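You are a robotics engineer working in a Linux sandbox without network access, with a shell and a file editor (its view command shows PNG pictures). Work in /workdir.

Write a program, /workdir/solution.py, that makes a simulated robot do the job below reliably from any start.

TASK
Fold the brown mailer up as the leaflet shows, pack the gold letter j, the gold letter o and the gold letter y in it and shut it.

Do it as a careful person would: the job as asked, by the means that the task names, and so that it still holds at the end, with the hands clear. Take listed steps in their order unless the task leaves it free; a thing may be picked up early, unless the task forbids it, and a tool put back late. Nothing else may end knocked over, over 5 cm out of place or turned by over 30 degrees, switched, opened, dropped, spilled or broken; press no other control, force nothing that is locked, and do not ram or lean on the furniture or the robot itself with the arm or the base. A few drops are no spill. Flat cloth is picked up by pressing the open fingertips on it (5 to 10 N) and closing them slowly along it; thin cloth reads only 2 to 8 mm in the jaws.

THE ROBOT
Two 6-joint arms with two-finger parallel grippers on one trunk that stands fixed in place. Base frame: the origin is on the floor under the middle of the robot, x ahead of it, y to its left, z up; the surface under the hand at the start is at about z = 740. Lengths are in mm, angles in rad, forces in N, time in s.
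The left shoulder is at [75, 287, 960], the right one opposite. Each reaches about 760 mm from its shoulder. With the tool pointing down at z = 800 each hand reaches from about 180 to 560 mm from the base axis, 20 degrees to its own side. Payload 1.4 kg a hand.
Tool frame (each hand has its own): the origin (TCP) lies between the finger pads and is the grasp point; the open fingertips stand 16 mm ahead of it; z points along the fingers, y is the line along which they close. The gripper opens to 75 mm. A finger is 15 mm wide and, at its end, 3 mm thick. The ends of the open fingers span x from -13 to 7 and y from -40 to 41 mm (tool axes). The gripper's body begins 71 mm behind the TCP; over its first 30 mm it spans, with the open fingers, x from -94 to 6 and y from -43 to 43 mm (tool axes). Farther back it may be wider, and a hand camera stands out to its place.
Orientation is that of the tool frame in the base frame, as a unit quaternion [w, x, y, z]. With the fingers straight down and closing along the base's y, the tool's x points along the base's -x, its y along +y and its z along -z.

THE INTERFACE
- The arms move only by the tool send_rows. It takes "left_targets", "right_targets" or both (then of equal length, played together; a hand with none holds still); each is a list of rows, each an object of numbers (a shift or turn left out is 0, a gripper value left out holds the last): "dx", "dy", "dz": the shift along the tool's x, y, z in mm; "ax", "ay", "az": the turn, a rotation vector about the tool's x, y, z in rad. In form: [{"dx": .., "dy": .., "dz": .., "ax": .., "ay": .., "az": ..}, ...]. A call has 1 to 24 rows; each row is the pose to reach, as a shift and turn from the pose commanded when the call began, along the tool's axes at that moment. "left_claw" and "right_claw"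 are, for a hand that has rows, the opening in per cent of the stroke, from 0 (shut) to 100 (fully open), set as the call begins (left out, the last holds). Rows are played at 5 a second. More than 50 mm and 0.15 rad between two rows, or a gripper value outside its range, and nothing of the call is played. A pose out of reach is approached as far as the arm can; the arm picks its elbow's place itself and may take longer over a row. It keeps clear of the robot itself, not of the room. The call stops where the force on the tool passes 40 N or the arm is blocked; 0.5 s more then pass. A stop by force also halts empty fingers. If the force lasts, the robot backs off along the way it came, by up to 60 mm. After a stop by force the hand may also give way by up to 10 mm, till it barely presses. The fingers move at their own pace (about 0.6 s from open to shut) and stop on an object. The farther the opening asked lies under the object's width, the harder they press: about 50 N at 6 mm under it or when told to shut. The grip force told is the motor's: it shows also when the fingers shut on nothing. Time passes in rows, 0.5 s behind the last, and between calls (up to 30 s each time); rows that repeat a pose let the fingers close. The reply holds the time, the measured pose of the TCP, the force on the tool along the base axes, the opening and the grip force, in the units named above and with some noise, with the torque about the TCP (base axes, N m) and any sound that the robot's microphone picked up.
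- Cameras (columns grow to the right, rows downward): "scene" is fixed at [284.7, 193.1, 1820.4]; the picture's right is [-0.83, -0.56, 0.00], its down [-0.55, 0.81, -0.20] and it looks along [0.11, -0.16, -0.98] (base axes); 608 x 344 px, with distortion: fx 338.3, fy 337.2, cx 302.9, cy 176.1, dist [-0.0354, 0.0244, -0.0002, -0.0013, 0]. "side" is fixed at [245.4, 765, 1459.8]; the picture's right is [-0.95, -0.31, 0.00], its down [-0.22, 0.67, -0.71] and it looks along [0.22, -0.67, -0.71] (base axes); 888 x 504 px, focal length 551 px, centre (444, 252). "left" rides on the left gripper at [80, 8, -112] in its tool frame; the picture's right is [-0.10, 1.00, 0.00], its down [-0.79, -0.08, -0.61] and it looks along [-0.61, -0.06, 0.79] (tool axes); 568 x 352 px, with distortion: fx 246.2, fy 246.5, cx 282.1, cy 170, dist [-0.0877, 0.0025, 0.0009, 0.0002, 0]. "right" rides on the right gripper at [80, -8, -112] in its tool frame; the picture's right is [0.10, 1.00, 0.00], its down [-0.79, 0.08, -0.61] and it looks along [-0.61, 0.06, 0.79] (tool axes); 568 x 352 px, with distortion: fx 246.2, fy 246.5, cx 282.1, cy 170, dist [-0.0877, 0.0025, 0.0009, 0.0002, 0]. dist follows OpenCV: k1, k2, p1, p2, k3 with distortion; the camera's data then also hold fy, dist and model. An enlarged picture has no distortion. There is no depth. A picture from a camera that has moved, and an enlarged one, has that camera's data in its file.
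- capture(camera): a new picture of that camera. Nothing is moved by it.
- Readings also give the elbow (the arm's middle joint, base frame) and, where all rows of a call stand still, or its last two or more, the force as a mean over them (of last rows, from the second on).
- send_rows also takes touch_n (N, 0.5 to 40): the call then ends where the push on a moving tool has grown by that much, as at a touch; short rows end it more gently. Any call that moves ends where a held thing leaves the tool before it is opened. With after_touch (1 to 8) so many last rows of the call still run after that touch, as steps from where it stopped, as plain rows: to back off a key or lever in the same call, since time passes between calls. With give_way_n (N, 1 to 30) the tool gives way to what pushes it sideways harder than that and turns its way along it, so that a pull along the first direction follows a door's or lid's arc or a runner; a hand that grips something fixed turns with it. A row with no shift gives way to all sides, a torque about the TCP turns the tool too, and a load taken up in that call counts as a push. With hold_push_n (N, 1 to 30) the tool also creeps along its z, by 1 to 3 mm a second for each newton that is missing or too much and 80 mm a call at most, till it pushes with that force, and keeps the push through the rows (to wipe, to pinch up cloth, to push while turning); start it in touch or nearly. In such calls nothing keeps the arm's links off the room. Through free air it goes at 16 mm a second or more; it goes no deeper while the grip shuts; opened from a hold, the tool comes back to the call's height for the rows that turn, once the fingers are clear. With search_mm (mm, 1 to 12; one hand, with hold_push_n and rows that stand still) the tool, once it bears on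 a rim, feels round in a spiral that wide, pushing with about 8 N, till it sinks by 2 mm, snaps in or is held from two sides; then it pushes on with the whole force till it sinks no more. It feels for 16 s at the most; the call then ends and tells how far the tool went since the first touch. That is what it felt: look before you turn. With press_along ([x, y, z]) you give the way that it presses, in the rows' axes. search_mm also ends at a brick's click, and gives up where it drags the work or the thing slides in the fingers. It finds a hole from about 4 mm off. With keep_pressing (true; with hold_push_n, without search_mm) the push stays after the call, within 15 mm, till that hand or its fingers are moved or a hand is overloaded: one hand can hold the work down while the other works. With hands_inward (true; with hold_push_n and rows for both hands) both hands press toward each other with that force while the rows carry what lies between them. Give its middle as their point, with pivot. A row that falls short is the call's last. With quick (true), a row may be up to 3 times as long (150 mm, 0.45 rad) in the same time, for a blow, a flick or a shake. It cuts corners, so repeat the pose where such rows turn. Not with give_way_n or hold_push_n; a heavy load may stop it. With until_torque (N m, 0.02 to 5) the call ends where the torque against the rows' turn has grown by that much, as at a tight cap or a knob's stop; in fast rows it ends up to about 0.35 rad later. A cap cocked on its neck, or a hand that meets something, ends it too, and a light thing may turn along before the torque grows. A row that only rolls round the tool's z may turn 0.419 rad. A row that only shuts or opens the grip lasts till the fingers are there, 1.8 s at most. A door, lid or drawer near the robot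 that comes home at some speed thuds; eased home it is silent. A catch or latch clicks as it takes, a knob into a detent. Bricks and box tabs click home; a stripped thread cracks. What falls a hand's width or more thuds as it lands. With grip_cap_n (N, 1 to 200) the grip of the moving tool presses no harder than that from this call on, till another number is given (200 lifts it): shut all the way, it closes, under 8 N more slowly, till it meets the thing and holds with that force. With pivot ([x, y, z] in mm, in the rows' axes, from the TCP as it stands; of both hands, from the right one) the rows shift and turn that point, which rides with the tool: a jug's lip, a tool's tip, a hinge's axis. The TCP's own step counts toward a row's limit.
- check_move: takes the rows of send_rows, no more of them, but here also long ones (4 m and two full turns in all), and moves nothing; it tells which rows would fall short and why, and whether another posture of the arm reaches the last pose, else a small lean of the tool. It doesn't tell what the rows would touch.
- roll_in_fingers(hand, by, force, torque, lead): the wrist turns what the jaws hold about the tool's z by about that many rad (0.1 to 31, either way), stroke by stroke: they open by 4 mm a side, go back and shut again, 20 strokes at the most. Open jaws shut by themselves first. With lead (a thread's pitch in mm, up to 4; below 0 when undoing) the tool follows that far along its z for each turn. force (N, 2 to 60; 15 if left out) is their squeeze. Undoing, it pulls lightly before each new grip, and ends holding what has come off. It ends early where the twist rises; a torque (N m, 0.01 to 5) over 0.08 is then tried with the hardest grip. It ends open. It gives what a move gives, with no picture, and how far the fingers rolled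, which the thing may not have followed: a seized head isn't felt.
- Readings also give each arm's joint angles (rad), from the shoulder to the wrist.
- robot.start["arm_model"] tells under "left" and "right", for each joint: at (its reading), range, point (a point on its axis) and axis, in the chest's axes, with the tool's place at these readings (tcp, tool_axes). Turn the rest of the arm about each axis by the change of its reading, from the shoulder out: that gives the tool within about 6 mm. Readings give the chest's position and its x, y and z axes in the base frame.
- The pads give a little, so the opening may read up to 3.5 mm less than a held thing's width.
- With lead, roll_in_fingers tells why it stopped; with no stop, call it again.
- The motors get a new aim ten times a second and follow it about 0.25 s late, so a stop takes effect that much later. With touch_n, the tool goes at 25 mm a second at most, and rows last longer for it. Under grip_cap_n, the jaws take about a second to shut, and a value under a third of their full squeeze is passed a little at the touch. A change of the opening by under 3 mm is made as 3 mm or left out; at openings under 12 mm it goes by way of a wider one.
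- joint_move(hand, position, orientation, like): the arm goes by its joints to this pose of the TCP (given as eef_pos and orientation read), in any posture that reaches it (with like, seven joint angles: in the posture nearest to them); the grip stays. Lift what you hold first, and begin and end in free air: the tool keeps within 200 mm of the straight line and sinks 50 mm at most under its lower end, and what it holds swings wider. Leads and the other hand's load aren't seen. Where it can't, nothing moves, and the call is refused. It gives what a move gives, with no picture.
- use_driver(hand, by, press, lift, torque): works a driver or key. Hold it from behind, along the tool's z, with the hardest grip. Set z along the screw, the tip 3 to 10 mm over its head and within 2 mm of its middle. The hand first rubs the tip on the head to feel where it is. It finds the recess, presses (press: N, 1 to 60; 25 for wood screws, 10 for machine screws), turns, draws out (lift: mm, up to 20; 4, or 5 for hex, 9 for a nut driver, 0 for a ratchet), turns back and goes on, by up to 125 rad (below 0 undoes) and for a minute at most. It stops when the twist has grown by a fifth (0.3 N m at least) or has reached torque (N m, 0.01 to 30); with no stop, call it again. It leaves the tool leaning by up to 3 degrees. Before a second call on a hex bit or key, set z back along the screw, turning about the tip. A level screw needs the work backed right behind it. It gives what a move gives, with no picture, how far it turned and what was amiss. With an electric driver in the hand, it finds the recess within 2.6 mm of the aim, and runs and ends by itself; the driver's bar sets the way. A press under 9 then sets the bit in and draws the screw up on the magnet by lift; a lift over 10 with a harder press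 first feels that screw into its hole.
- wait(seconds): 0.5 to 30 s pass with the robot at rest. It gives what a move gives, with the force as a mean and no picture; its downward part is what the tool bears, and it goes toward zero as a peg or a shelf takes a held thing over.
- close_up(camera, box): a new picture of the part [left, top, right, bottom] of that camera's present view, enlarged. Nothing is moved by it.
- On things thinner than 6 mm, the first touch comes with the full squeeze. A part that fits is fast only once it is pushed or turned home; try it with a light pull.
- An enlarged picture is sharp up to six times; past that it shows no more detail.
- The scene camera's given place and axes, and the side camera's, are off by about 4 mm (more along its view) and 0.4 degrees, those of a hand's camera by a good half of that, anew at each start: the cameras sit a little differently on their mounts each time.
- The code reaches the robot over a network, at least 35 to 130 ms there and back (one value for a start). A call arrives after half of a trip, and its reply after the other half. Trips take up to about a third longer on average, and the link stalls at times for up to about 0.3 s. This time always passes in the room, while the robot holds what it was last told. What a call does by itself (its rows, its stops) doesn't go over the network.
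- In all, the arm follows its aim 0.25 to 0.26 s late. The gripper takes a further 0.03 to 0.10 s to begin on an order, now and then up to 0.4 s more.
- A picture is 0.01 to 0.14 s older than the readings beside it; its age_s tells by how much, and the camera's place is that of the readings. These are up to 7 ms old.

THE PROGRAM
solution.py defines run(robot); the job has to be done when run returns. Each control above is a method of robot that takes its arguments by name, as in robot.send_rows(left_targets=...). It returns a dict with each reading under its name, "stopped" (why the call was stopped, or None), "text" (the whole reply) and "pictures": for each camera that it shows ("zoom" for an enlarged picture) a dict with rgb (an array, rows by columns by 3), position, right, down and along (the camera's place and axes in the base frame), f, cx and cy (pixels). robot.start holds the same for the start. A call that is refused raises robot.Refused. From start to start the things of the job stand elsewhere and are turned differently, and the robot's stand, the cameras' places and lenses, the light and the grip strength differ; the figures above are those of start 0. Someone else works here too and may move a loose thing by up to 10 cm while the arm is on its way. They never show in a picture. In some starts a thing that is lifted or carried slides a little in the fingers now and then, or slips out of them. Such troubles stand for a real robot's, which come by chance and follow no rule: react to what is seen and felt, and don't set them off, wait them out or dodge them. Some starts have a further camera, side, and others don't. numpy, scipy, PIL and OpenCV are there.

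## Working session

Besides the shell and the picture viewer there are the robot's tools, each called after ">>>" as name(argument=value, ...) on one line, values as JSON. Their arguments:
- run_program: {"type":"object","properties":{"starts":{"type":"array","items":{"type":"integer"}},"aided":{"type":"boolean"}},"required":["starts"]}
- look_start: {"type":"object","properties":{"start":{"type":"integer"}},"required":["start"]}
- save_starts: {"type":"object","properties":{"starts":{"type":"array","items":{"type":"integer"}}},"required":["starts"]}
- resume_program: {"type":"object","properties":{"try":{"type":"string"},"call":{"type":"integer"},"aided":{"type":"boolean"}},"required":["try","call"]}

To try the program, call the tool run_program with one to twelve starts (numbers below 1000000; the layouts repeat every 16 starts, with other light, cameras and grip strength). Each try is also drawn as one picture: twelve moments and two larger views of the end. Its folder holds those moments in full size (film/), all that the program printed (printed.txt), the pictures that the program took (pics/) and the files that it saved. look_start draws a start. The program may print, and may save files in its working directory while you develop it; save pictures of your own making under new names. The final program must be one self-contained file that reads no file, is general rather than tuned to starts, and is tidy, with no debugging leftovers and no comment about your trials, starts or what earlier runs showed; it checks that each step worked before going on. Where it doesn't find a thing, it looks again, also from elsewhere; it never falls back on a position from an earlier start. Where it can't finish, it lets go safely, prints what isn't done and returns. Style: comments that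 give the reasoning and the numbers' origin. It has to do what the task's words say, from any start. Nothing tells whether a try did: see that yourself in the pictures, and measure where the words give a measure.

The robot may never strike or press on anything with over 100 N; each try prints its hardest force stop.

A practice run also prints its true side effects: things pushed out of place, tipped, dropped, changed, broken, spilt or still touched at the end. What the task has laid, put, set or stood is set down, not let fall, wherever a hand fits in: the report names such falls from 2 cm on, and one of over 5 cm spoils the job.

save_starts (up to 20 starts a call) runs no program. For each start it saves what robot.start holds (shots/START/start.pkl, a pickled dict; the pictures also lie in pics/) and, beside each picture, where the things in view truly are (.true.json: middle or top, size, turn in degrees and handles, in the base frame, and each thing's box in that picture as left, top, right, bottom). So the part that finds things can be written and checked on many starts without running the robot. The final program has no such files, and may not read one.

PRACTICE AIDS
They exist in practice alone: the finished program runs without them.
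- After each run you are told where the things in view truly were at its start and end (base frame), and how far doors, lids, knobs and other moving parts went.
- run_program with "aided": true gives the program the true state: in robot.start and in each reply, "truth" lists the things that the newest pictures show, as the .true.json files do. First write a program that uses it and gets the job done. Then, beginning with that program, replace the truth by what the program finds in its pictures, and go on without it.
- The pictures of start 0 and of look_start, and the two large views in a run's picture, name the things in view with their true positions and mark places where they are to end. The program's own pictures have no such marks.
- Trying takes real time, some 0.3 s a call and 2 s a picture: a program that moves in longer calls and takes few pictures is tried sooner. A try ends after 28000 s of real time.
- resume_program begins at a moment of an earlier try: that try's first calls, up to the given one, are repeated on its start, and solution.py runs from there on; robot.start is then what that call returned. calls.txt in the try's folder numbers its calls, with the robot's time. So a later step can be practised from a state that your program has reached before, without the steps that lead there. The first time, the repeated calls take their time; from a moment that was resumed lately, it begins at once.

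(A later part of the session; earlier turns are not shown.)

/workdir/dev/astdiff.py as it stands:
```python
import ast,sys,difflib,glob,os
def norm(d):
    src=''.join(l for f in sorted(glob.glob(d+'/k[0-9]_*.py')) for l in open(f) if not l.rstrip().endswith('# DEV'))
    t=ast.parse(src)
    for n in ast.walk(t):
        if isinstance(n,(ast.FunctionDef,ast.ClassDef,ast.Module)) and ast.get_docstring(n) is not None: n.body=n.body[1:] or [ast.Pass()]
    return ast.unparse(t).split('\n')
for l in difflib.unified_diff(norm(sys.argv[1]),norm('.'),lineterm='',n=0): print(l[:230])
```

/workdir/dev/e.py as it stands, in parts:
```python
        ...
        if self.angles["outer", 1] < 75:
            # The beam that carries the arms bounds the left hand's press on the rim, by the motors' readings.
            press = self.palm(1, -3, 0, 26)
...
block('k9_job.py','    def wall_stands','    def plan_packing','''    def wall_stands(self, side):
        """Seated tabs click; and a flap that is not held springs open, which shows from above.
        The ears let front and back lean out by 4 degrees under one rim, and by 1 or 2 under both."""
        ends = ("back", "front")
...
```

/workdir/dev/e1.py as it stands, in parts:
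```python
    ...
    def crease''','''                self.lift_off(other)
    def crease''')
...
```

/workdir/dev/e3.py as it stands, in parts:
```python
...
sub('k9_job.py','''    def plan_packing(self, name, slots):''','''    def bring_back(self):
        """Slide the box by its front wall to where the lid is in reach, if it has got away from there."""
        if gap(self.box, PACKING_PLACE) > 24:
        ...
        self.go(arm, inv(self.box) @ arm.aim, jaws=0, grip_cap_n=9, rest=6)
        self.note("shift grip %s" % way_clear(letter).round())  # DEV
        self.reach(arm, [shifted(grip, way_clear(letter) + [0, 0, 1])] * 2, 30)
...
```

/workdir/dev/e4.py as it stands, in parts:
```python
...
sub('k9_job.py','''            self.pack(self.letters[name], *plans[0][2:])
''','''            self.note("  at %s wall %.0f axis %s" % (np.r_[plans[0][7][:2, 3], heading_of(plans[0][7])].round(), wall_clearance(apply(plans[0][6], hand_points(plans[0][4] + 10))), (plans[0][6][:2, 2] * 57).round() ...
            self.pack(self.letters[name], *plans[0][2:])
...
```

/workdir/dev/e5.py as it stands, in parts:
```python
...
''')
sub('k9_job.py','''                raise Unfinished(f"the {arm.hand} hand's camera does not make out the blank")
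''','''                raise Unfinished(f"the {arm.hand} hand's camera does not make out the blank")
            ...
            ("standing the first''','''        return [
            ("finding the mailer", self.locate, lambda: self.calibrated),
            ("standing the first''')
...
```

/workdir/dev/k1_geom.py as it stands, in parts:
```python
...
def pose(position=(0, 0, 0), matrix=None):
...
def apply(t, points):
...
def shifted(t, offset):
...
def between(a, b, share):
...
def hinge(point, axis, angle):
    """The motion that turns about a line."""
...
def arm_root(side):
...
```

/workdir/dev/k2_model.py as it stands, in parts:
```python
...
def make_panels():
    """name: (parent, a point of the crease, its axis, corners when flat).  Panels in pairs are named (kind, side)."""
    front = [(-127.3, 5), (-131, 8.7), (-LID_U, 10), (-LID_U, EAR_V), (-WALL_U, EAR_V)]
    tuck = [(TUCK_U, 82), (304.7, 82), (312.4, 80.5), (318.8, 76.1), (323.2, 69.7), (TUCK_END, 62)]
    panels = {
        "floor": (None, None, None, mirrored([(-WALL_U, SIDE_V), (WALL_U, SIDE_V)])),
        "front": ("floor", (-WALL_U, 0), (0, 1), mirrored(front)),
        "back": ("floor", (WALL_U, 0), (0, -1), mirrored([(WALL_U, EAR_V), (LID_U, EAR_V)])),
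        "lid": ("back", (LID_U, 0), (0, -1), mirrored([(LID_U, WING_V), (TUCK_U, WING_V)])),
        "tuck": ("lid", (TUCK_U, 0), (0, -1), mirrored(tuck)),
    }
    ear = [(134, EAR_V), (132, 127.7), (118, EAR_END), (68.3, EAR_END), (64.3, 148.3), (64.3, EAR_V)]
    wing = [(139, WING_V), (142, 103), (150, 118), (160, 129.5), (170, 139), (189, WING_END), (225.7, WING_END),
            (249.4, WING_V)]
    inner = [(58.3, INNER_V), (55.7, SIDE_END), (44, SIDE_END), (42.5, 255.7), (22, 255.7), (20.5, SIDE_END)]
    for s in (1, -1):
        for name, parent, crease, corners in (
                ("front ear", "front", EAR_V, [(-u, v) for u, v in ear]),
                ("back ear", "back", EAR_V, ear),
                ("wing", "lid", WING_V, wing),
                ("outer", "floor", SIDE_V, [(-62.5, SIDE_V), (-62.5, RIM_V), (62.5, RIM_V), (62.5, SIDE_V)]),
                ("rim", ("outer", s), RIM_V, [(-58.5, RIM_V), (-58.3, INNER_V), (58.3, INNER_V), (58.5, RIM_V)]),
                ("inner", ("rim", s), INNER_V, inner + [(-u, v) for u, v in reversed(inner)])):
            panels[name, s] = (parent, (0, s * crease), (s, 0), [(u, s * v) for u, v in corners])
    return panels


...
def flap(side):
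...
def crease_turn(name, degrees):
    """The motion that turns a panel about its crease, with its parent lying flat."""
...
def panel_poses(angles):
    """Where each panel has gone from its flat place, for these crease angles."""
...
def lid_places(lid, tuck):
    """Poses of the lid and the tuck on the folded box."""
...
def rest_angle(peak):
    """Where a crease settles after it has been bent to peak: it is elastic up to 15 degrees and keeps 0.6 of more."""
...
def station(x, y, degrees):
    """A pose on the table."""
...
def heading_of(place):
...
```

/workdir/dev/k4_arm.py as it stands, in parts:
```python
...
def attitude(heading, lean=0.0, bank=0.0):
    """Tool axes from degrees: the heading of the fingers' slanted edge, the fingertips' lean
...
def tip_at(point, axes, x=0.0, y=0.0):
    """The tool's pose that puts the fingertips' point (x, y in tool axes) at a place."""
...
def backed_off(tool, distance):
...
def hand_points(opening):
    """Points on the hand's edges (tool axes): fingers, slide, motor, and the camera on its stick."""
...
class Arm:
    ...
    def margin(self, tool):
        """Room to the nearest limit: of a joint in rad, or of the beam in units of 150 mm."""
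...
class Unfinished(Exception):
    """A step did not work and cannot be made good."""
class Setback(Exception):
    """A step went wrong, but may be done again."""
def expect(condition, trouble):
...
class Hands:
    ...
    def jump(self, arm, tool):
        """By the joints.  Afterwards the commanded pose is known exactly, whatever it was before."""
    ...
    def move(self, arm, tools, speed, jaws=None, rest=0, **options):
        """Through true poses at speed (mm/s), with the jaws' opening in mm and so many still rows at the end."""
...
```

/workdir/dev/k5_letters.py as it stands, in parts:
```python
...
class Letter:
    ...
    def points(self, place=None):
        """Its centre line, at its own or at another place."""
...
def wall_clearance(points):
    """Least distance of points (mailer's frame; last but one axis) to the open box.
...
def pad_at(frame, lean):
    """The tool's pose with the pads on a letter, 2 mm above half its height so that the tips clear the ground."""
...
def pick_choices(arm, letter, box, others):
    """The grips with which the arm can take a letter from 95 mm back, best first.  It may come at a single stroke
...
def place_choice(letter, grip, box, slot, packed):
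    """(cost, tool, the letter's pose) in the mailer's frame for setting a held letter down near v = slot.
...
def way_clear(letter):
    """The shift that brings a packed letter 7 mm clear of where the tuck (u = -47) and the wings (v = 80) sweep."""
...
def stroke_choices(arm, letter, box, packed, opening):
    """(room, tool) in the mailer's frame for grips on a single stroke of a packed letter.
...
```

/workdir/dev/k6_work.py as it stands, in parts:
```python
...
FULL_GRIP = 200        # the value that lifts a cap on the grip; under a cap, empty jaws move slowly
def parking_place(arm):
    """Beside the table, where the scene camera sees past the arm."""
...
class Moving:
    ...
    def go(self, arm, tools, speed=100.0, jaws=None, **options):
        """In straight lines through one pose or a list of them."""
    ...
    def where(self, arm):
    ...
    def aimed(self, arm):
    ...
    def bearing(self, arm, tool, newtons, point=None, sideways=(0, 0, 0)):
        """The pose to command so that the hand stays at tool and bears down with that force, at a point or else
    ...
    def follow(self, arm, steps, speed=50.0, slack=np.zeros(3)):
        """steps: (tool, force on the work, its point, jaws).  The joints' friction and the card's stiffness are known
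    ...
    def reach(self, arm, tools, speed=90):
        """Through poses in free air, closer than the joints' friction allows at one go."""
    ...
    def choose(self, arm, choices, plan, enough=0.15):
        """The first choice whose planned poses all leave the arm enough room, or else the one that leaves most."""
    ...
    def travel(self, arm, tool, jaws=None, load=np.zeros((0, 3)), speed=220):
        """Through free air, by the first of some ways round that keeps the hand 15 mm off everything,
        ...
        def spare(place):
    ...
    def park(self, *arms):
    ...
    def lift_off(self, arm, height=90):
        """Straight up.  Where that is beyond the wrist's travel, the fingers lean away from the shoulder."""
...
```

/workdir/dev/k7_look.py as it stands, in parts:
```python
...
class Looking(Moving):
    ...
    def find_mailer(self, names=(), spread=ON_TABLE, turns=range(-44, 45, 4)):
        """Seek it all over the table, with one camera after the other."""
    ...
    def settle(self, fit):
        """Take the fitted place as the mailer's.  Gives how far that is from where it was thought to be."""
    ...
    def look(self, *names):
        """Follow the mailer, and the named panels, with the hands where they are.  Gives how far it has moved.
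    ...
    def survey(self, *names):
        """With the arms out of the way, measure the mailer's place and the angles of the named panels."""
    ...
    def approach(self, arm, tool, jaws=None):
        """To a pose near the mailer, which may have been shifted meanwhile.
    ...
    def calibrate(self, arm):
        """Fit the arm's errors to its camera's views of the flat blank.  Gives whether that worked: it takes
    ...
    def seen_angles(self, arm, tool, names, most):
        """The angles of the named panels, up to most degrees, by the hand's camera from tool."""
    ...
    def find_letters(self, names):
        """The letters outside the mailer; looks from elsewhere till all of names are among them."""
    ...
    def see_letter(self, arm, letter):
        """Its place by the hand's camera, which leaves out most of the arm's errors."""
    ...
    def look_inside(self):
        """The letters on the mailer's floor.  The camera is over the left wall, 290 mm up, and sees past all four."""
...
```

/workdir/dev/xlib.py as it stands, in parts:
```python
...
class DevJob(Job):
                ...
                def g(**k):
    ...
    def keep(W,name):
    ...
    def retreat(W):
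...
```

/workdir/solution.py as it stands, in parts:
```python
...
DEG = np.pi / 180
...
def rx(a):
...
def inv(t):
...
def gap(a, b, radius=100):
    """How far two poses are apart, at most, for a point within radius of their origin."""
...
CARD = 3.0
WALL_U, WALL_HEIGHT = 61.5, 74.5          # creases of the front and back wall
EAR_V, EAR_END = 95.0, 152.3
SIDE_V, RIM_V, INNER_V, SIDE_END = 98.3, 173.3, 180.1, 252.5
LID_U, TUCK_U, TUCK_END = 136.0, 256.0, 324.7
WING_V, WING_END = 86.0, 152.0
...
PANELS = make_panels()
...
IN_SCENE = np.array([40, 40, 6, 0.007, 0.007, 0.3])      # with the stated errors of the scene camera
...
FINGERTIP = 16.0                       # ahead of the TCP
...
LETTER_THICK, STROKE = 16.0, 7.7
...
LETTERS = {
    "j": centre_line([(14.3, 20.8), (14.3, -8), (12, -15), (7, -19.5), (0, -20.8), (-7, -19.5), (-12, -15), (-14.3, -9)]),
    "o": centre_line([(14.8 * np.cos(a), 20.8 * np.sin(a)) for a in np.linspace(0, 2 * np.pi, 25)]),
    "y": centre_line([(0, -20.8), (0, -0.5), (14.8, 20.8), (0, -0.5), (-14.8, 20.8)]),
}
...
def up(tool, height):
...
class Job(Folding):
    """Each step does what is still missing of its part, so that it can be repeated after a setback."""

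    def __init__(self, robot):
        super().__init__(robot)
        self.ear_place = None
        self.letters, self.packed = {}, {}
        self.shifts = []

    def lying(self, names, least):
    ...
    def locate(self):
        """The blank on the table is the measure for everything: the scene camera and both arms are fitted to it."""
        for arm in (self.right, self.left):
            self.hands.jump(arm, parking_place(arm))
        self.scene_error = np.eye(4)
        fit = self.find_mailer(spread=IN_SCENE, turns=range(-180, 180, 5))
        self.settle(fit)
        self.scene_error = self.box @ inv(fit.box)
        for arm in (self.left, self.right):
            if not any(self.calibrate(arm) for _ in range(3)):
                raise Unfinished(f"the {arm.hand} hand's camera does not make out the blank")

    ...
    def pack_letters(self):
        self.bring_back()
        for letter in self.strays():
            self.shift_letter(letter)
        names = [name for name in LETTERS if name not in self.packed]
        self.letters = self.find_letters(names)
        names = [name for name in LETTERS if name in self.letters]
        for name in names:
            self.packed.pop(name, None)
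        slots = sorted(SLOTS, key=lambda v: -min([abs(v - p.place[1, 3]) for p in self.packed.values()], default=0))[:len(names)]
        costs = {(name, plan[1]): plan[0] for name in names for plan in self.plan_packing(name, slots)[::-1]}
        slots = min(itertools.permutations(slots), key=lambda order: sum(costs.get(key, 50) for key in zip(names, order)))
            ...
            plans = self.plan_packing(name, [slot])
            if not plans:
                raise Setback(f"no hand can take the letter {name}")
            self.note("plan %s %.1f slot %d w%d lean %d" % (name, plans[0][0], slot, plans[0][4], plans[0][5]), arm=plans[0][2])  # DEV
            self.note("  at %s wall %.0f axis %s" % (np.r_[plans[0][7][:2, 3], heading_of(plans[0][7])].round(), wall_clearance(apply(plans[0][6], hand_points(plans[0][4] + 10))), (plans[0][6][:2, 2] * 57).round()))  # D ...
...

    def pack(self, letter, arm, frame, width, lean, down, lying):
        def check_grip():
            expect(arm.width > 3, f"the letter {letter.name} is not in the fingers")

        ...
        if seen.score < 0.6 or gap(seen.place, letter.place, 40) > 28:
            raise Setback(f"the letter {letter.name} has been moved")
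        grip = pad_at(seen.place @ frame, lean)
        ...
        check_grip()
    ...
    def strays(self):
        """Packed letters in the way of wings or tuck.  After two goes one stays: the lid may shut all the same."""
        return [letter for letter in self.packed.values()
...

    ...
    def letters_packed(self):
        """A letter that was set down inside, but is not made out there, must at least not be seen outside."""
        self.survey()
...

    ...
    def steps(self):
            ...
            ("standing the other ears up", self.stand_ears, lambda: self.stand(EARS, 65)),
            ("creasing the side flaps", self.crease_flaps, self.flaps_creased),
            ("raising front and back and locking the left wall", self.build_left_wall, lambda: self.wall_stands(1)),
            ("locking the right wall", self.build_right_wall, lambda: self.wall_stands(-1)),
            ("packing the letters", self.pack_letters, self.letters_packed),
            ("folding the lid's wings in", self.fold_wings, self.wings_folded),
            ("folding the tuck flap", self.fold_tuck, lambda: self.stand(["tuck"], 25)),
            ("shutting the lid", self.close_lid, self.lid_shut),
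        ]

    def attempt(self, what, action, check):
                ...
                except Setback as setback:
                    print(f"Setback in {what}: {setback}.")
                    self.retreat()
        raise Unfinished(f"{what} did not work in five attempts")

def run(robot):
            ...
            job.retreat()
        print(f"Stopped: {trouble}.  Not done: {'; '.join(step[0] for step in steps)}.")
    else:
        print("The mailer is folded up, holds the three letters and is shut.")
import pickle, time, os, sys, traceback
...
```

```bash
cd /workdir/dev && cat > k8_fold.py <<'EOF'
from k7_look import *  # DEV

# --------------------------------------------------------------------------
# The folds.  Paths follow the panels' arcs about their creases, so their
# figures are crease angles and distances from a crease.  A crease yields at
# about 0.2 N m, which is 4 N at 50 mm.  Fingers hold on card with a friction
# of 0.8; the mailer weighs 1 N and slides unless a hand holds it.  Card reads
# 2.3 mm in the jaws, a double side wall 8.5 mm.  Where several leans or banks
# are listed, they are in the order of preference, and reach decides.
# --------------------------------------------------------------------------


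class Folding(Looking):
    """The hands' work on the card."""

    def hold_down(self, arm, point, banks=(40, 25, 10)):
        """Shut fingers pin the blank with 12 N, twice what the other hand pushes with.
        The hand is banked toward its own side, out of the other one's way."""
        def plan(choice):
            lean, bank = choice
            tool = tip_at(point, attitude(0, lean, -arm.side * bank), x=5 * np.sign(lean))
            return [up(tool, 70), up(tool, 8), self.bearing(arm, up(tool, 2), 12)]

        path = plan(self.choose(arm, [(lean, bank) for bank in banks for lean in (10, 22, 34, 0, -12, 44)], plan))
        self.approach(arm, path[0], jaws=0)
        self.go(arm, path[1:])
        self.note("hold")  # DEV

    def straddle(self, name):
        """Lift a panel that lies flat, since no fingertip gets under one.  One fingertip, the foot, stands on the
        card short of the crease; the other is closed against the panel's end, which then rises with it by friction
        as the hand turns about the foot.  From 45 degrees the panel settles near 20, with its end 20 mm up."""
        arm, side = self.left, name[1]
        u, length, turn = {"back ear": (90, EAR_END - EAR_V, 45), "front ear": (-82, EAR_END - EAR_V, 45),
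                           "inner": (-20 if side == 1 else 0, SIDE_END - INNER_V, 48)}[name[0]]
        end, opening = abs(PANELS[name][1][1]) + length, min(length + 12, 75)
        foot = np.array([u, side * (end - opening), CARD])

        def plan(lean, deeper=0.5, inward=4.0):
            """The foot bears 20 N, so that the 7.5 N of the jaws do not drag it along.  The arm adds some newtons
            toward the panel's end, or its own friction would take most of the jaws' force away from there."""
            axes = attitude(0, lean, -side * np.degrees((CARD + deeper) / opening))
            tool = tip_at([u, side * end, -deeper], axes, x=6 * np.sign(lean), y=side * opening / 2)
            near = [shifted(tool, [0, side * out, z]) for out, z in ((12, 70), (12, 8), (12, -1), (-3, -1))]
            # The first degrees go slowly: the jaws take up their slack once the table no longer drags on the finger.
            turns = [(a, 20) for a in (0, 1, 2, 3, 4.5, 7, 15, 25, 35, turn)] + [(0.6 * turn, 7)]
            return near + [self.bearing(arm, hinge(foot, side * U, a * DEG) @ shifted(tool, -side * V), newtons, foot,
                                        -side * inward / 20 * V) for a, newtons in turns]

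        lean = self.choose(arm, (15, 22, 30, 38, 8, 0, -8), plan)
        for deeper, inward in ((0.5, 4), (1.5, 6), (-0.3, 6)):      # the fingertip's height is known to about 1 mm
            path = plan(lean, deeper, inward)
            self.approach(arm, path[0], jaws=opening)
            self.reach(arm, path[1:4], 50)
            self.note("tips", name)  # DEV
            self.go(arm, path[4], 40)
            self.note("tips", name)  # DEV
            self.go(arm, path[4], jaws=0, grip_cap_n=7.5, rest=1)
            self.note("tips", name)  # DEV
            self.go(arm, path[5:-1], 70)
            self.note("raised", name)  # DEV
            lifted = arm.width > 0.6 * length      # jaws that lose the panel's end close up
            self.go(arm, path[-1] if lifted else up(self.where(arm), 10))
            self.go(arm, self.aimed(arm), jaws=75, grip_cap_n=FULL_GRIP, rest=1)
            self.go(arm, [up(self.where(arm), 8), up(self.where(arm), 30)])
            if lifted:
                self.travel(arm, up(path[0], 15))
                self.angles[name] = 20
                return
        raise Setback("a panel's end slips from the finger")

    def fold_ear(self, arm, name):
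        """The shut fingers scoop a lifted ear up and push it right over, 45 mm from its crease.  It gets to about
        170 degrees, the soft arm being 10 behind, and so springs back to a right angle.  The fingers lead it
        back, because an ear that snaps free overshoots and stays too low."""
        side = name[1]
        u = 88 if name[0] == "back ear" else -84

        def plan(choice):
            lean, bank, end_bank = choice

            def finger(angle, radius, below, up_finger=0):
                axes = attitude(0, lean, -side * np.interp(angle, (60, 130), (bank, end_bank)))
                point = apply(crease_turn(name, angle), [u, side * (EAR_V + radius), CARD / 2 - below])
                return tip_at(point + up_finger * axes[:, 2], axes)

            scoop = [finger(a, EAR_END - EAR_V, 0, 12) for a in (18, 27, 36, 45, 55)]
            beside = shifted(scoop[0], [0, side * 18, 0])
            return ([up(beside, 70), beside] + scoop
                    + [finger(a, 45, 4.5) for a in (75, 100, 120, 140, 160, 172, 183, 160, 135, 110, 85, 70)]
                    + [up(finger(70, 52, 4.5), 50)])

        path = plan(self.choose(arm, [(lean, *banks) for banks in ((22, 0), (12, -10), (40, 40))
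                                      for lean in (15, 25, 35, 5, -5)], plan))
        self.approach(arm, path[0], jaws=0)
        self.go(arm, path[1:7], 70)
        self.note("scooped", name)  # DEV
        self.go(arm, path[7:14], 80, rest=1)
        self.note("over", name)  # DEV
        self.go(arm, path[14:], 100)
        self.angles[name] = 89
        self.note("free", name)  # DEV

    def ear_grip(self, name, wall_angle, lean, reach=(44, 48)):
        """The pose with the jaws on a standing ear, so far along its wall and up the ear."""
        wall = PANELS[name][0]
        u = WALL_U + reach[0]
        point = apply(crease_turn(wall, wall_angle), [u if wall == "back" else -u, name[1] * EAR_V, reach[1]])
        return pose(point, attitude(0, lean))

    def slide(self, arm, tool, goal):
        """Carry the mailer over the table, gripped at tool, until its frame is at goal."""
        start = self.box
        self.hands.move(arm, [between(start, goal, k) @ tool for k in np.linspace(0, 1, 6)[1:]], 70, rest=1)
        self.box = goal

    def pinch(self, arm, tool, above):
        """Take an upright panel by its faces.  At 40 N it does not swivel under a crease's moment."""
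        self.approach(arm, above, jaws=34)
        self.go(arm, tool, 100)
        self.go(arm, tool, jaws=0, grip_cap_n=40, rest=1)
        self.note("pinch")  # DEV
        expect(arm.width > 1, "the fingers missed the card")

    def let_go(self, arm, height=75):
        """The hand is commanded to where it is, or the soft arm would spring on as the jaws open."""
        self.go(arm, self.where(arm), jaws=30, grip_cap_n=FULL_GRIP)
        self.lift_off(arm, height)

    def raise_wall(self, wall, enough, most):
        """Pinch the wall's left ear and turn the hand with it about the crease.  The wrist has 50 to 60 degrees
        for that; each stroke leaves the wall higher, and the one that gets it to enough degrees keeps hold of it."""
        arm, way = self.left, 1 if wall == "back" else -1

        def turned(grip, start, end):
            """The crease's spring would lift the floor off the table, so the hand also bears down."""
            return [self.bearing(arm, crease_turn(wall, a - start) @ grip, np.interp(a, (15, 50), (0, 4)),
                                 np.array([way * WALL_U, EAR_V, 0])) for a in np.linspace(start, end, 6)]

        def last_lean(angle):
            """As far as the hand can lean at a stroke's end and stay clear of the table and the other panels."""
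            return np.interp(angle, (50, 90), (48, 56) if wall == "back" else (-44, -26))

        for _ in range(8):
            start = min(self.angles.get(wall, 0), most - 16)

            def plan(choice):
                lean, turn = choice
                grip = self.ear_grip((wall + " ear", 1), start, lean, (54, 34))
                above = pose(grip[:3, 3] + [0, 0, 50], attitude(0, lean + 8 * way))
                return [above] + [crease_turn(wall, a) @ grip for a in np.linspace(0, turn, 4)]

            choices = [(last_lean(start + turn) - way * (turn + spare), turn)      # the longest stroke first
                       for turn in np.arange(min(most - start, 72), 15, -3) for spare in (0, 4, 8, 12)]
            lean, turn = self.choose(arm, choices, plan, 0.05)
            above, grip, *_, high = plan((lean, turn))
            self.pinch(arm, grip, above)
            self.go(arm, turned(grip, start, start + turn)[1:], 60, rest=1)
            expect(arm.width > 1, "the ear slipped from the fingers")
            top = self.angles[wall] = start + turn
            self.note("wall %d+%d lean %d" % (start, turn, lean), "box", wall, "lid", (wall + " ear", 1))  # DEV
            self.look(wall)
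            self.note("  seen %.0f" % self.angles[wall])  # DEV
            if self.angles[wall] < top - 6:      # more than the picture's error: the ear has turned in the fingers
                top = self.angles[wall]
            self.angles[wall] = top
            if top >= enough:
                return
            rest = self.angles[wall] = rest_angle(top) - (7 if wall == "back" else 1)      # the lid weighs on the back
            self.go(arm, [crease_turn(wall, a - top) @ high for a in np.linspace(top, rest, 5)[1:]], 70)
            self.let_go(arm, 50)
        raise Setback(f"the {wall} wall could not be raised")

    def flap_point(self, side, angles, along, below):
        """A point beside a side flap whose three creases are at angles: so far along the inner wall from its
        crease, and so far below the card's mid-plane."""
        place = panel_poses(dict(zip(flap(side), angles)))["inner", side]
        return apply(place, [0, side * (INNER_V + along), CARD / 2 - below])

    def raise_flap(self, arm, peak):
        """Get under the lifted end of the arm's own side flap, push the outer wall up to peak, and lead it back.
        Pushed there, rim and inner wall bend by about 8 and 33 degrees.  Banked by 42 degrees, the hand stays
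        outside the flap; its lowest corner keeps 5 mm off the table, where it would jam."""
        side = arm.side
        start, rest = self.angles.get(("outer", side), 0), rest_angle(peak) - 2

        def plan(lean):
            def finger(angles, along, below, up_finger=0):
                axes = attitude(0, lean, -side * 42)
                return tip_at(self.flap_point(side, angles, along, below) + up_finger * axes[:, 2], axes)

            scoop = [finger(np.add(a, (start, 0, 0)), 70, 0, 14)
                     for a in ((0, 0, 15), (3, 1, 20), (10, 4, 24), (20, 8, 28))]
            beside = shifted(scoop[0], [0, side * 28, 0])
            push = [finger((a, 8, 33), 55, 4.5) for a in np.linspace(start + 35, peak, 4)]
            back = [finger(a, 52, 4.5) for a in ((peak - 20, 10, 28), (rest + 3, 4, 22), (rest - 8, 0, 18))]
            return [up(beside, 70), beside] + scoop + push + back + [shifted(back[-1], [0, side * 45, 20]),
                                                                     shifted(back[-1], [0, side * 45, 80])]

        path = plan(self.choose(arm, (10, 20, 30, 0), plan))
        self.approach(arm, path[0], jaws=0)
        self.go(arm, path[1:6], 70)
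        self.note("scooped", *[(n, side) for n in ("outer", "rim", "inner")])  # DEV
        self.go(arm, path[6:10], 90)
        self.note("flap up", "box", *[(n, side) for n in ("outer", "rim", "inner")])  # DEV
        self.go(arm, path[10:], 120)
        self.angles.update(zip(flap(side), (rest, 1, 22)))
        self.note("free", *[(n, side) for n in ("outer", "rim", "inner")])  # DEV

    def prop_walls(self):
        """The left hand raises front and back in turn, and the right hand takes each over: its fingers' slanted
        edges lie level across the top edges of the two right ears and press them down, which holds the walls up.
        It takes 12 N to keep the front's spring from sliding the mailer away under them, and 20 N for both."""
        holder, helper = self.right, self.left
        axes = attitude(-90, -38)          # the slanted edges are level
        edge = np.array([-27, 0, -1])      # their middle, in tool axes

        def finger(angle, tilt, newtons):
            """One finger across the front ear's far corner; tilt keeps the other one out of the back ear's way."""
            spot = apply(crease_turn("front", angle), [-WALL_U - 70.9, -EAR_V, 29])
            tool = hinge(spot, V, -tilt * DEG) @ pose(spot - axes @ (edge + [0, -33.5, 0]), axes)
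            return self.bearing(holder, tool, newtons, spot + [0 if tilt else 33, 0, 0], 0.15 * U if tilt else 0 * U)

        def check_hold(tilt):
            """Without an ear under it, the pressing hand sinks by 30 mm or more."""
            expect(gap(self.where(holder), finger(90, tilt, 0), 0) < 18, "a wall has slipped from under the finger")

        self.raise_wall("front", 85, 92)
        angle = self.angles["front"]
        self.travel(holder, up(finger(angle, 10, 0), 45), jaws=62)
        self.go(holder, [up(finger(angle, 10, 0), 10), finger(angle, 10, 4), finger(90, 10, 12)], 50, rest=1)
        self.note("front held", "box", "front", ("front ear", -1))  # DEV
        self.let_go(helper, 50)
        self.go(holder, finger(92, 10, 12), 40, rest=1)
        self.angles["front"] = 90
        self.note("front up %.0f" % gap(self.where(holder), finger(90, 10, 0), 0), "box", "front", ("front ear", -1))  # DEV
        check_hold(10)
        self.raise_wall("back", 85, 89)      # past 90 degrees, the lid's wing stands in the side flap's way
        self.go(holder, shifted(finger(92, 0, 18), -2 * U), 30, rest=1)
        for _ in range(3):
            for _ in range(2):      # the hand settles on both ears alike when it is commanded from where it has got to
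                here = self.where(holder)
                self.go(holder, self.bearing(holder, here, 20, apply(here, edge) - 3 * U), 30, rest=1)
            self.note("both held %.0f" % gap(self.where(holder), finger(90, 0, 0), 0), "box", "front", "back", ("front ear", -1), ("back ear", -1))  # DEV
            self.let_go(helper, 100)
            self.go(helper, shifted(self.where(helper), [0, 150, 15]), 150)
            self.note("helper off", "box", "front", "back", "lid", ("front ear", 1), ("back ear", 1))  # DEV
            check_hold(0)
            self.look("back", "front")
            self.note("  seen %.0f %.0f" % (self.angles["front"], self.angles["back"]))  # DEV
            lower = min(("front", "back"), key=self.angles.get)
            if self.angles[lower] > 78:      # else the ear would stand higher than the rim that is to cover it
                return
            self.raise_wall(lower, 85, 89)
        raise Setback("the walls do not stay up")

    def wall_grip(self, side):
        """The pose with the jaws deep over a side wall, leaning so that the hand keeps off the upright lid."""
        return tip_at([-18, side * 95, 22], attitude(0, 16))

    def roll_flap(self, arm):
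        """One fingertip raises the outer wall and then wipes the rest of the flap over its top.  Rim and inner wall
        yield at nearly the same moment, to about 7 N at 25 mm.  Nearer, the fingertip catches in a crease;
        farther off, or sliding toward the creases, it bends the inner wall's alone.  So it goes in a widening spiral
        about the wall's top, and each step starts from where the last one has got to."""
        side, rest = arm.side, self.angles["outer", arm.side]
        top = np.array([-22, side * SIDE_V, 76.5])

        def finger(spot, opening, bank, lean=16):
            return tip_at(spot, attitude(0, lean, -side * bank), y=-side * (opening / 2 + 1.5))

        def on_flap(angles, along, *hand):
            return finger(self.flap_point(side, angles, along, 1.5) + top[0] * U, *hand)

        def plan(lean):
            """In under the flap as far as the outer wall, 16 mm short of the inner wall's crease, and up with it."""
            bank = min(62 - 0.4 * rest, 54)
            under = [on_flap((rest + a, 1, 21), along, 6, bank, lean)
                     for a, along in ((max(-18, 4 - rest), 78), (max(-8, 7 - rest), 52), (3, 20), (9, -8))]
            rise = [on_flap((a, 0, 0), -16, 6, np.interp(a, (45, 88), (bank, 28)), np.interp(a, (56, 75), (lean, 16)))
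                    for a in np.linspace(rest + 14, 90, 5)]
            return [shifted(under[0], [0, side * 22, z]) for z in (100, 0)] + under + rise

        path = plan(self.choose(arm, (16, 8, 2), plan, 0.1))
        self.approach(arm, path[0], jaws=6)
        self.go(arm, path[1:], 80)
        self.note("up", "box", *flap(side))  # DEV
        expect(gap(self.where(arm), path[-1], 0) < 20, "the flap does not come up")
        self.angles.update(zip(flap(side), (90, 45, 45)))
        # The jaws open to 44 mm, so that the roll ends with one finger on either side of the double wall.
        self.go(arm, [on_flap((90, 1, 21), -6, 44, 26)] * 3 + [on_flap((88, 0, 20), 22, 44, 24)], 50, jaws=44, rest=1)
        slack, angle = np.zeros(3), 0
        for _ in range(16):
            tip = (apply(self.where(arm), [0, -side * 23.5, FINGERTIP]) - top) * [0, -side, 1]
            radius, reached = np.linalg.norm(tip), np.degrees(np.arctan2(tip[1], tip[2]))
            self.note(" r %.1f phi %.0f" % (radius, reached), *flap(side))  # DEV
            if angle > 132:      # from the vertical: the inner wall now hangs between the fingers
                return
            angle = np.clip(reached + np.interp(radius, (16, 22), (6, 25)), 5, 138)
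            turn = rx(side * angle * DEG)
            spot = top + turn @ [0, 0, np.clip(radius + 2.5, 25, 26 + angle / 10)]
            bank = np.interp(angle, (24, 57, 97, 138), (24, 20, 20, 14))
            newtons = np.interp(angle, (5, 24, 57, 97, 138), (1, 3, 6, 6, 4))
            force = newtons * turn @ [0, -side, 0.45]      # the outward part makes up for the finger's friction
            slack = self.follow(arm, [(finger(spot, 44, bank), force, spot, None)], slack=slack)
        raise Setback("the flap does not roll over")

    def palm(self, arm, side, height, bank=0, newtons=0):
        """The pose with the jaws over a side wall and the palm so high over its rim, which is 79 mm up.  With
        newtons, the pose to command for that press; the soft arm presses harder on a line that slants away from
        its shoulder, here by about 1 in 4."""
        level = tip_at([17, side * 95, 15.5 + height], attitude(0, 32))
        tool = hinge(np.array([0, side * 95, 48]), U, side * bank * DEG) @ level
        spot = np.array([-32, side * 95, 79])
        slant = (spot - apply(inv(self.box), arm_root(arm.side))) * [1, 1, 0] / 1400
        return self.bearing(arm, tool, newtons, spot, slant)

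    def press_rim(self, arm, side, bank, newtons, speed=40, **options):
        with contextlib.suppress(Setback):      # the jolt as the tabs snap in may pass the robot's force limit
            self.go(arm, self.palm(arm, side, -3, bank, newtons), speed, **{"rest": 1, **options})
        self.note("seat b%d N%d j%s" % (bank, newtons, options.get("jaws", "")), side)  # DEV

    def press_home(self, side):
        """The tabs click before they are right home, which takes over 25 N and a little rocking.
        The left arm, whose shoulder is nearer, can press hardest."""
        for bank in (5, -2, 4):
            self.press_rim(self.left, side, bank, 31)

    def seat_tabs(self, arm):
        """The jaws clamp the double wall, 9 mm thick, which brings the tabs over their slots.  The palm presses on
        the rim, and the banked hand keeps the inner wall's foot in place while the jaws let it slide down.
        Each of the two tabs clicks as it takes."""
        side = arm.side
        self.go(arm, self.palm(arm, side, 7), 60, jaws=40, grip_cap_n=FULL_GRIP, rest=1)
        for newtons in (21, 24, 26, 26):
            self.go(arm, self.palm(arm, side, 6), 40, jaws=14, rest=2)
            expect(gap(self.where(arm), self.palm(arm, side, 6), 0) < 22, "the hand does not get over the wall")
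            self.go(arm, self.palm(arm, side, 4), 40, jaws=0, rest=3)
            expect(arm.width > 5, "the wall is not between the fingers")
            self.press_rim(arm, side, 0, 12)
            self.press_rim(arm, side, 14, newtons)
            self.press_rim(arm, side, 14, newtons, jaws=13, rest=2)
            for bank in (9, 5, 2):
                if self.hands.clicks < 2:
                    self.press_rim(arm, side, bank, newtons, 25)
            self.press_rim(arm, side, 2, newtons, jaws=17, rest=2)
            if self.hands.clicks >= 2:
                return
        raise Setback("the tabs did not click")

    def roll_in(self, arm):
        """Lock the arm's own side wall.  One that already stands only has to be seated."""
        if self.angles["outer", arm.side] < 75:
            self.roll_flap(arm)
        else:
            self.approach(arm, self.palm(arm, arm.side, 90), jaws=40)
        self.keep("roll%d" % arm.side)  # DEV
        self.seat_tabs(arm)
        self.angles.update(dict.fromkeys(flap(arm.side), 90))

    def hold_wall(self, goal):
        """The left hand takes the mailer by its finished wall and slides it to goal."""
        grip = self.wall_grip(1)
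        self.approach(self.left, up(grip, 90), jaws=34)
        self.go(self.left, grip, rest=1)
        self.go(self.left, grip, jaws=0, grip_cap_n=40, rest=2)
        self.note("wall held", "box")  # DEV
        expect(5 < self.left.width < 15, "the fingers missed the wall")
        self.look()
        self.slide(self.left, self.where(self.left), goal)

    def leave_wall(self, arm, side):
        """Ease the press before the jaws open, and centre them on the wall, so that they do not lift the mailer."""
        self.go(arm, self.where(arm), 60)
        self.go(arm, self.where(arm), jaws=26, grip_cap_n=FULL_GRIP, rest=1)
        grip = shifted(self.wall_grip(side), V * (apply(self.where(arm), [0, 0, -20])[1] - side * 95))
        self.go(arm, grip, 50)
        self.go(arm, up(grip, 90), 150)

    def lid_path(self, side):
        """From before the upright lid, past the tuck's side edge, to where the jaws lie on the lid itself,
        15 mm under the tuck's crease."""
        return [tip_at([u, side * v, z], attitude(-side * 90, lean, side * bank))
                for u, v, z, lean, bank in ((5, 128, 215, 42, 12), (WALL_U, 108, 212, 42, 8), (WALL_U, 70, 198, 45, 3),
                                            (WALL_U, 52, 181, 45, 0))]

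    def hold_lid(self, arm):
        path = self.lid_path(arm.side)
        self.approach(arm, path[0], jaws=44)
        self.go(arm, path[1:], 120)
        self.go(arm, path[-1], jaws=0, grip_cap_n=40, rest=2)
        self.note("lid held", "box", "lid", "tuck")  # DEV
        expect(arm.width > 1, "the fingers missed the lid")

    def release_lid(self, arm):
        self.go(arm, self.where(arm), 60)
        self.go(arm, self.where(arm), jaws=44, grip_cap_n=FULL_GRIP, rest=1)
        self.go(arm, self.lid_path(arm.side)[::-1], 150)

    def fold_wing(self, arm):
        """The shut fingers push the wing over to 169 degrees, from where it springs back to a right angle, and
        lead it back.  Its crease takes about 4 N at 46 mm."""
        side = arm.side

        def finger(bank, angle, off=0.0, newtons=0.0):
            """A step for follow, with the fingers' nearest corner so far off the wing's outer face."""
            axes = attitude(0, np.interp(angle, (0, 80, 165), (0, 12, 56)), -side * bank)
            place = panel_poses({"back": 90, ("wing", side): angle})["wing", side]
            normal = -place[:3, 2]
            spot = apply(place, [LID_U + 68, side * (WING_V + 46), -off])
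            corner = np.abs(normal @ axes[:, :2]) @ [6.5, 3]      # half the width and thickness of the shut fingers
            return tip_at(spot + normal * corner, axes), -newtons * normal, spot, None

        def plan(bank):
            behind = finger(bank, 0, 14)[0]
            back = [finger(bank, a)[0] for a in (176, 160, 140, 120, 100, 80)]
            return ([shifted(finger(bank, 60)[0], [35, side * 90, 20]), shifted(behind, [0, side * 45, 10]), behind]
                    + back + [shifted(back[-1], [-10, side * 70, 15])])

        bank = self.choose(arm, (45, 55, 35, 25), plan)
        path = plan(bank)
        self.approach(arm, path[0], jaws=0)
        self.go(arm, path[1:3], 120)
        slack = self.follow(arm, [finger(bank, a, 0, n) for a, n in ((5, 1), (30, 3), (55, 4), (80, 4))], 80)
        self.note("wing 80 %s" % slack.round(), "box", "lid", ("wing", side))  # DEV
        peak = 182 if ("wing", side) in self.angles else 169      # farther for a wing that has stayed short before
        self.follow(arm, [finger(bank, a, 0, 4) for a in (105, 130, 152, peak, peak)], 80, slack)
        self.note("wing over %s" % slack.round(), "box", "lid", ("wing", side))  # DEV
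        self.go(arm, path[4:], 100)
        self.angles["wing", side] = 89
        self.note("free", "box", "lid", ("wing", side))  # DEV

    def crease_tuck(self, arm):
        """From holding the lid, take the tuck by its faces, turn it by 102 degrees and lead it back to about 46.
        It is not creased further, because what spring it keeps will hold the lid shut.  The hand bears down on the
        lid meanwhile, so that the crease's moment does not tip the mailer."""
        grip = tip_at([WALL_U, arm.side * 58, 233], attitude(-arm.side * 90, 70))

        def turned(lid, tuck, newtons):
            place = lid_places(lid, tuck)[1]
            return self.bearing(arm, place @ inv(lid_places(0, 0)[1]) @ grip, newtons, apply(place, [TUCK_U, 0, 0]))

        self.go(arm, self.where(arm), jaws=24, grip_cap_n=FULL_GRIP, rest=1)
        self.go(arm, grip)
        self.go(arm, grip, jaws=0, grip_cap_n=40, rest=2)
        self.angles["tuck"] = 46
        with contextlib.suppress(Setback):      # a tuck that is a few degrees short serves as well
            self.go(arm, [turned(-4 * k, 102 * k, 6) for k in np.linspace(0, 1, 9)], 60, rest=1)
        self.note("tuck", "box", "lid", "tuck")  # DEV
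        self.go(arm, [turned(-3, 85, 5), turned(-2, 65, 4), turned(0, 46, 0)], 90, rest=1)
        self.go(arm, self.where(arm), jaws=30, grip_cap_n=FULL_GRIP, rest=1)
        self.go(arm, shifted(self.where(arm), [0, arm.side * 60, 10]), 100)
        self.note("free", "box", "lid", "tuck")  # DEV

    def shut_lid(self, arm):
        """A level push on the lid would slide the mailer away, so all pushes go downward.  The front fingertip
        presses the tuck in to 115 degrees while the lid is still steep.  Then the jaws, astride the ridge between
        lid and tuck, keep that angle and bring the lid down to 67 degrees, where the tuck's end is inside the
        front wall.  Last, the rear fingertip presses the lid home."""
        def contacts(lid, tuck):
            """Where the fingertips meet the lid and the tuck."""
            on_lid, on_tuck = lid_places(lid, tuck)
            return apply(on_lid, [TUCK_U - 36, 0, 0]), apply(on_tuck, [TUCK_U + 42, 0, 0])

        def finger(spot, front, opening, tilt, newtons, slant):
            """A step for follow, with the front (+1) or the rear (-1) fingertip at a spot.
            It pushes slant degrees off the vertical, toward the lid's hinge."""
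            tool = tip_at(spot, attitude(-arm.side * 90, 18, arm.side * tilt), x=7, y=-front * arm.side * opening / 2)
            return tool, newtons * np.array([np.sin(slant * DEG), 0, -np.cos(slant * DEG)]), spot, opening

        def astride(lid):
            rear, front = contacts(lid, 117)
            tilt = np.degrees(np.arctan2(*(rear - front)[[2, 0]]))
            return finger(front, 1, np.linalg.norm(rear - front), tilt, 4, 0)

        start = finger(contacts(0, self.angles["tuck"])[1], 1, 56, 14, 0, 0)[0]
        self.approach(arm, shifted(start, [0, arm.side * 110, 28]), jaws=56)
        self.go(arm, up(start, 28))
        slack = self.reach(arm, [up(start, 8)], 50)
        tucking = [finger(contacts(lid, tuck)[1], 1, 56, tilt, newtons, slant) for lid, tuck, tilt, newtons, slant in (
            (3, 60, 14, 1.5, 0), (9, 76, 10, 3, 3), (12, 92, 4, 4.5, 10), (12, 106, -3, 5, 14), (12, 115, -9, 5, 16))]
        slack = self.follow(arm, tucking, slack=slack)
        slack = self.follow(arm, [astride(lid) for lid in (13, 24, 36, 48, 57, 63, 67, 67)], slack=slack)
        self.angles.update(lid=67, tuck=105)
        pressing = [finger(contacts(lid, 0)[0], -1, jaws, tilt, newtons, lid - 85) for lid, jaws, tilt, newtons in (
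            (68, 49, 25, 4), (70, 70, 6, 5), (78, 70, 0, 6), (86, 70, 0, 7), (90, 70, 0, 14))]
        self.follow(arm, pressing, slack=slack)
        self.angles.update(lid=90, tuck=90)
        self.go(arm, [self.where(arm), up(self.where(arm), 15)], 25)      # slowly, or the lid would bounce up
        self.lift_off(arm, 70)
        self.note("off", "box", "lid", "tuck")  # DEV

    def press_lid(self, arm):
        """For a lid whose tuck is in, but not right down: press near its front edge, a little harder than before."""
        tool = tip_at([-WALL_U + 25, 0, WALL_HEIGHT + CARD], attitude(0, 15))
        self.approach(arm, up(tool, 70), jaws=40)
        self.go(arm, [up(tool, 25), self.bearing(arm, tool, 18)], 40, rest=2)
        self.go(arm, [self.where(arm), up(self.where(arm), 15)], 25)
        self.lift_off(arm, 70)
EOF
cat > k9_job.py <<'EOF'
from k8_fold import *  # DEV

# --------------------------------------------------------------------------
# The job.
# --------------------------------------------------------------------------

FIRST_EAR = ("back ear", 1)            # the left hand reaches it wherever the blank lies; it then serves as a handle
EARS = (FIRST_EAR, ("back ear", -1), ("front ear", -1), ("front ear", 1))
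WINGS = (("wing", 1), ("wing", -1))
SLOTS = (48, 0, -48)                   # the letters' places across the floor, which is 180 mm wide inside

# Places on the table where both arms have the reach and the wrist travel for a step, by the arms' model.
# The mailer is slid from one to the next; all are left of the letters' board and short of the leaflet.
LEFT_WALL_PLACE, RIGHT_WALL_PLACE, PACKING_PLACE = station(388, 190, 22), station(382, 168, 22), station(378, 145, 0)

SOFT_GRIP = 9                          # the letters squash to half their width under 25 N


class Job(Folding):
    """Each step does what is still missing of its part, so that it can be repeated after a setback."""

    def __init__(self, robot):
        super().__init__(robot)
        self.calibrated, self.ear_place = False, None
        self.letters = {}                  # outside, in the base frame
        self.packed = {}                   # inside, in the mailer's frame
        self.shifts = []                   # the name of a packed letter for each time that it was shifted

    def lying(self, names, least):
        """Those of the panels that are folded by less than least degrees."""
        return [name for name in names if self.angles.get(name, 0) < least]

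    def stand(self, names, least):
        """Whether all the panels are seen folded that far.
        From above a flat ear looks much like a steep one, so a panel never lifted is not measured."""
        self.survey(*[name for name in names if name in self.angles])
        return not self.lying(names, least)

    def locate(self):
        """The blank on the table is the measure for everything: the scene camera and both arms are fitted to it."""
        for arm in (self.right, self.left):
            self.hands.jump(arm, parking_place(arm))
        self.scene_error = np.eye(4)
        fit = self.find_mailer(spread=IN_SCENE, turns=range(-180, 180, 5))
        self.settle(fit)
        self.scene_error = self.box @ inv(fit.box)
        for arm in (self.left, self.right):
            if not any(self.calibrate(arm) for _ in range(3)):
                raise Unfinished(f"the {arm.hand} hand's camera does not make out the blank")
        self.calibrated = True

    def carry_by_ear(self, goal):
        """Slide the blank to within 16 mm of goal, which the places' reach allows for."""
        for _ in range(3):
            if gap(self.box, goal) > 16:
                grip = self.ear_grip(FIRST_EAR, self.angles.get("back", 0), 15)
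                self.park(self.right)
                self.pinch(self.left, grip, up(grip, 70))
                self.slide(self.left, grip, goal)
                self.let_go(self.left)
                self.look()

    def stand_first_ear(self):
        self.hold_down(self.right, [0, -235, CARD])      # the right flap's end, nearest to that arm
        self.straddle(FIRST_EAR)
        self.fold_ear(self.left, FIRST_EAR)
        self.lift_off(self.right)

    def stand_ears(self):
        """Lift the ends of the side flaps and the ears while all round them is flat; then each hand folds the ears
        on its side.  An ear that is up by 35 degrees can be scooped without lifting it again."""
        left, right = self.left, self.right
        if self.ear_place is None:      # 15 mm to the left keeps the turning blank off what lies to its right
            self.ear_place = station(np.clip(self.box[0, 3], 372, 405), max(self.box[1, 3] + 15, 200), 0)
        self.carry_by_ear(self.ear_place)
        ears = self.lying(EARS, 65)
        for name in self.lying([("inner", 1), ("inner", -1)], 5) + self.lying(ears, 35):
            self.straddle(name)
        for arm, spot, banks in ((left, [0, -140, CARD], (22, 10)), (right, [-20, 60, CARD], (40, 25, 10))):
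            own, other = [ear for ear in ears[::-1] if ear[1] == arm.side], self.hands.other(arm)
            if own:
                self.park(arm)
                self.hold_down(other, spot, banks)
                for ear in own:
                    self.fold_ear(arm, ear)
                self.lift_off(other)

    def crease_flaps(self):
        """The left flap is left at 45 degrees, ready to be rolled in.  The right one is left at 20: high enough to
        pass over the letters' board, and low enough for the right hand to get at the ears."""
        self.carry_by_ear(self.ear_place)
        for arm, peak in ((self.left, 92), (self.right, 56)):
            other = self.hands.other(arm)
            if self.angles.get(("outer", arm.side), 0) < 0.3 * (peak - 25):
                if ("outer", arm.side) in self.angles:      # the finger missed the flap's end before
                    self.straddle(("inner", arm.side))
                self.park(arm)
                self.hold_down(other, [-10, -20 * arm.side, CARD], (25, 12))
                self.raise_flap(arm, peak)
                self.lift_off(other)

    def flaps_creased(self):
        """Under half of the intended angle means that the finger has missed the flap."""
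        self.survey(("outer", 1), ("outer", -1))
        return self.angles["outer", 1] > 20 and self.angles["outer", -1] > 8

    def build_left_wall(self):
        if self.angles["outer", 1] < 75:
            # The beam that carries the arms bounds the left hand's press on the rim, by the motors' readings.
            press = self.palm(self.left, 1, -3, -2, 31)
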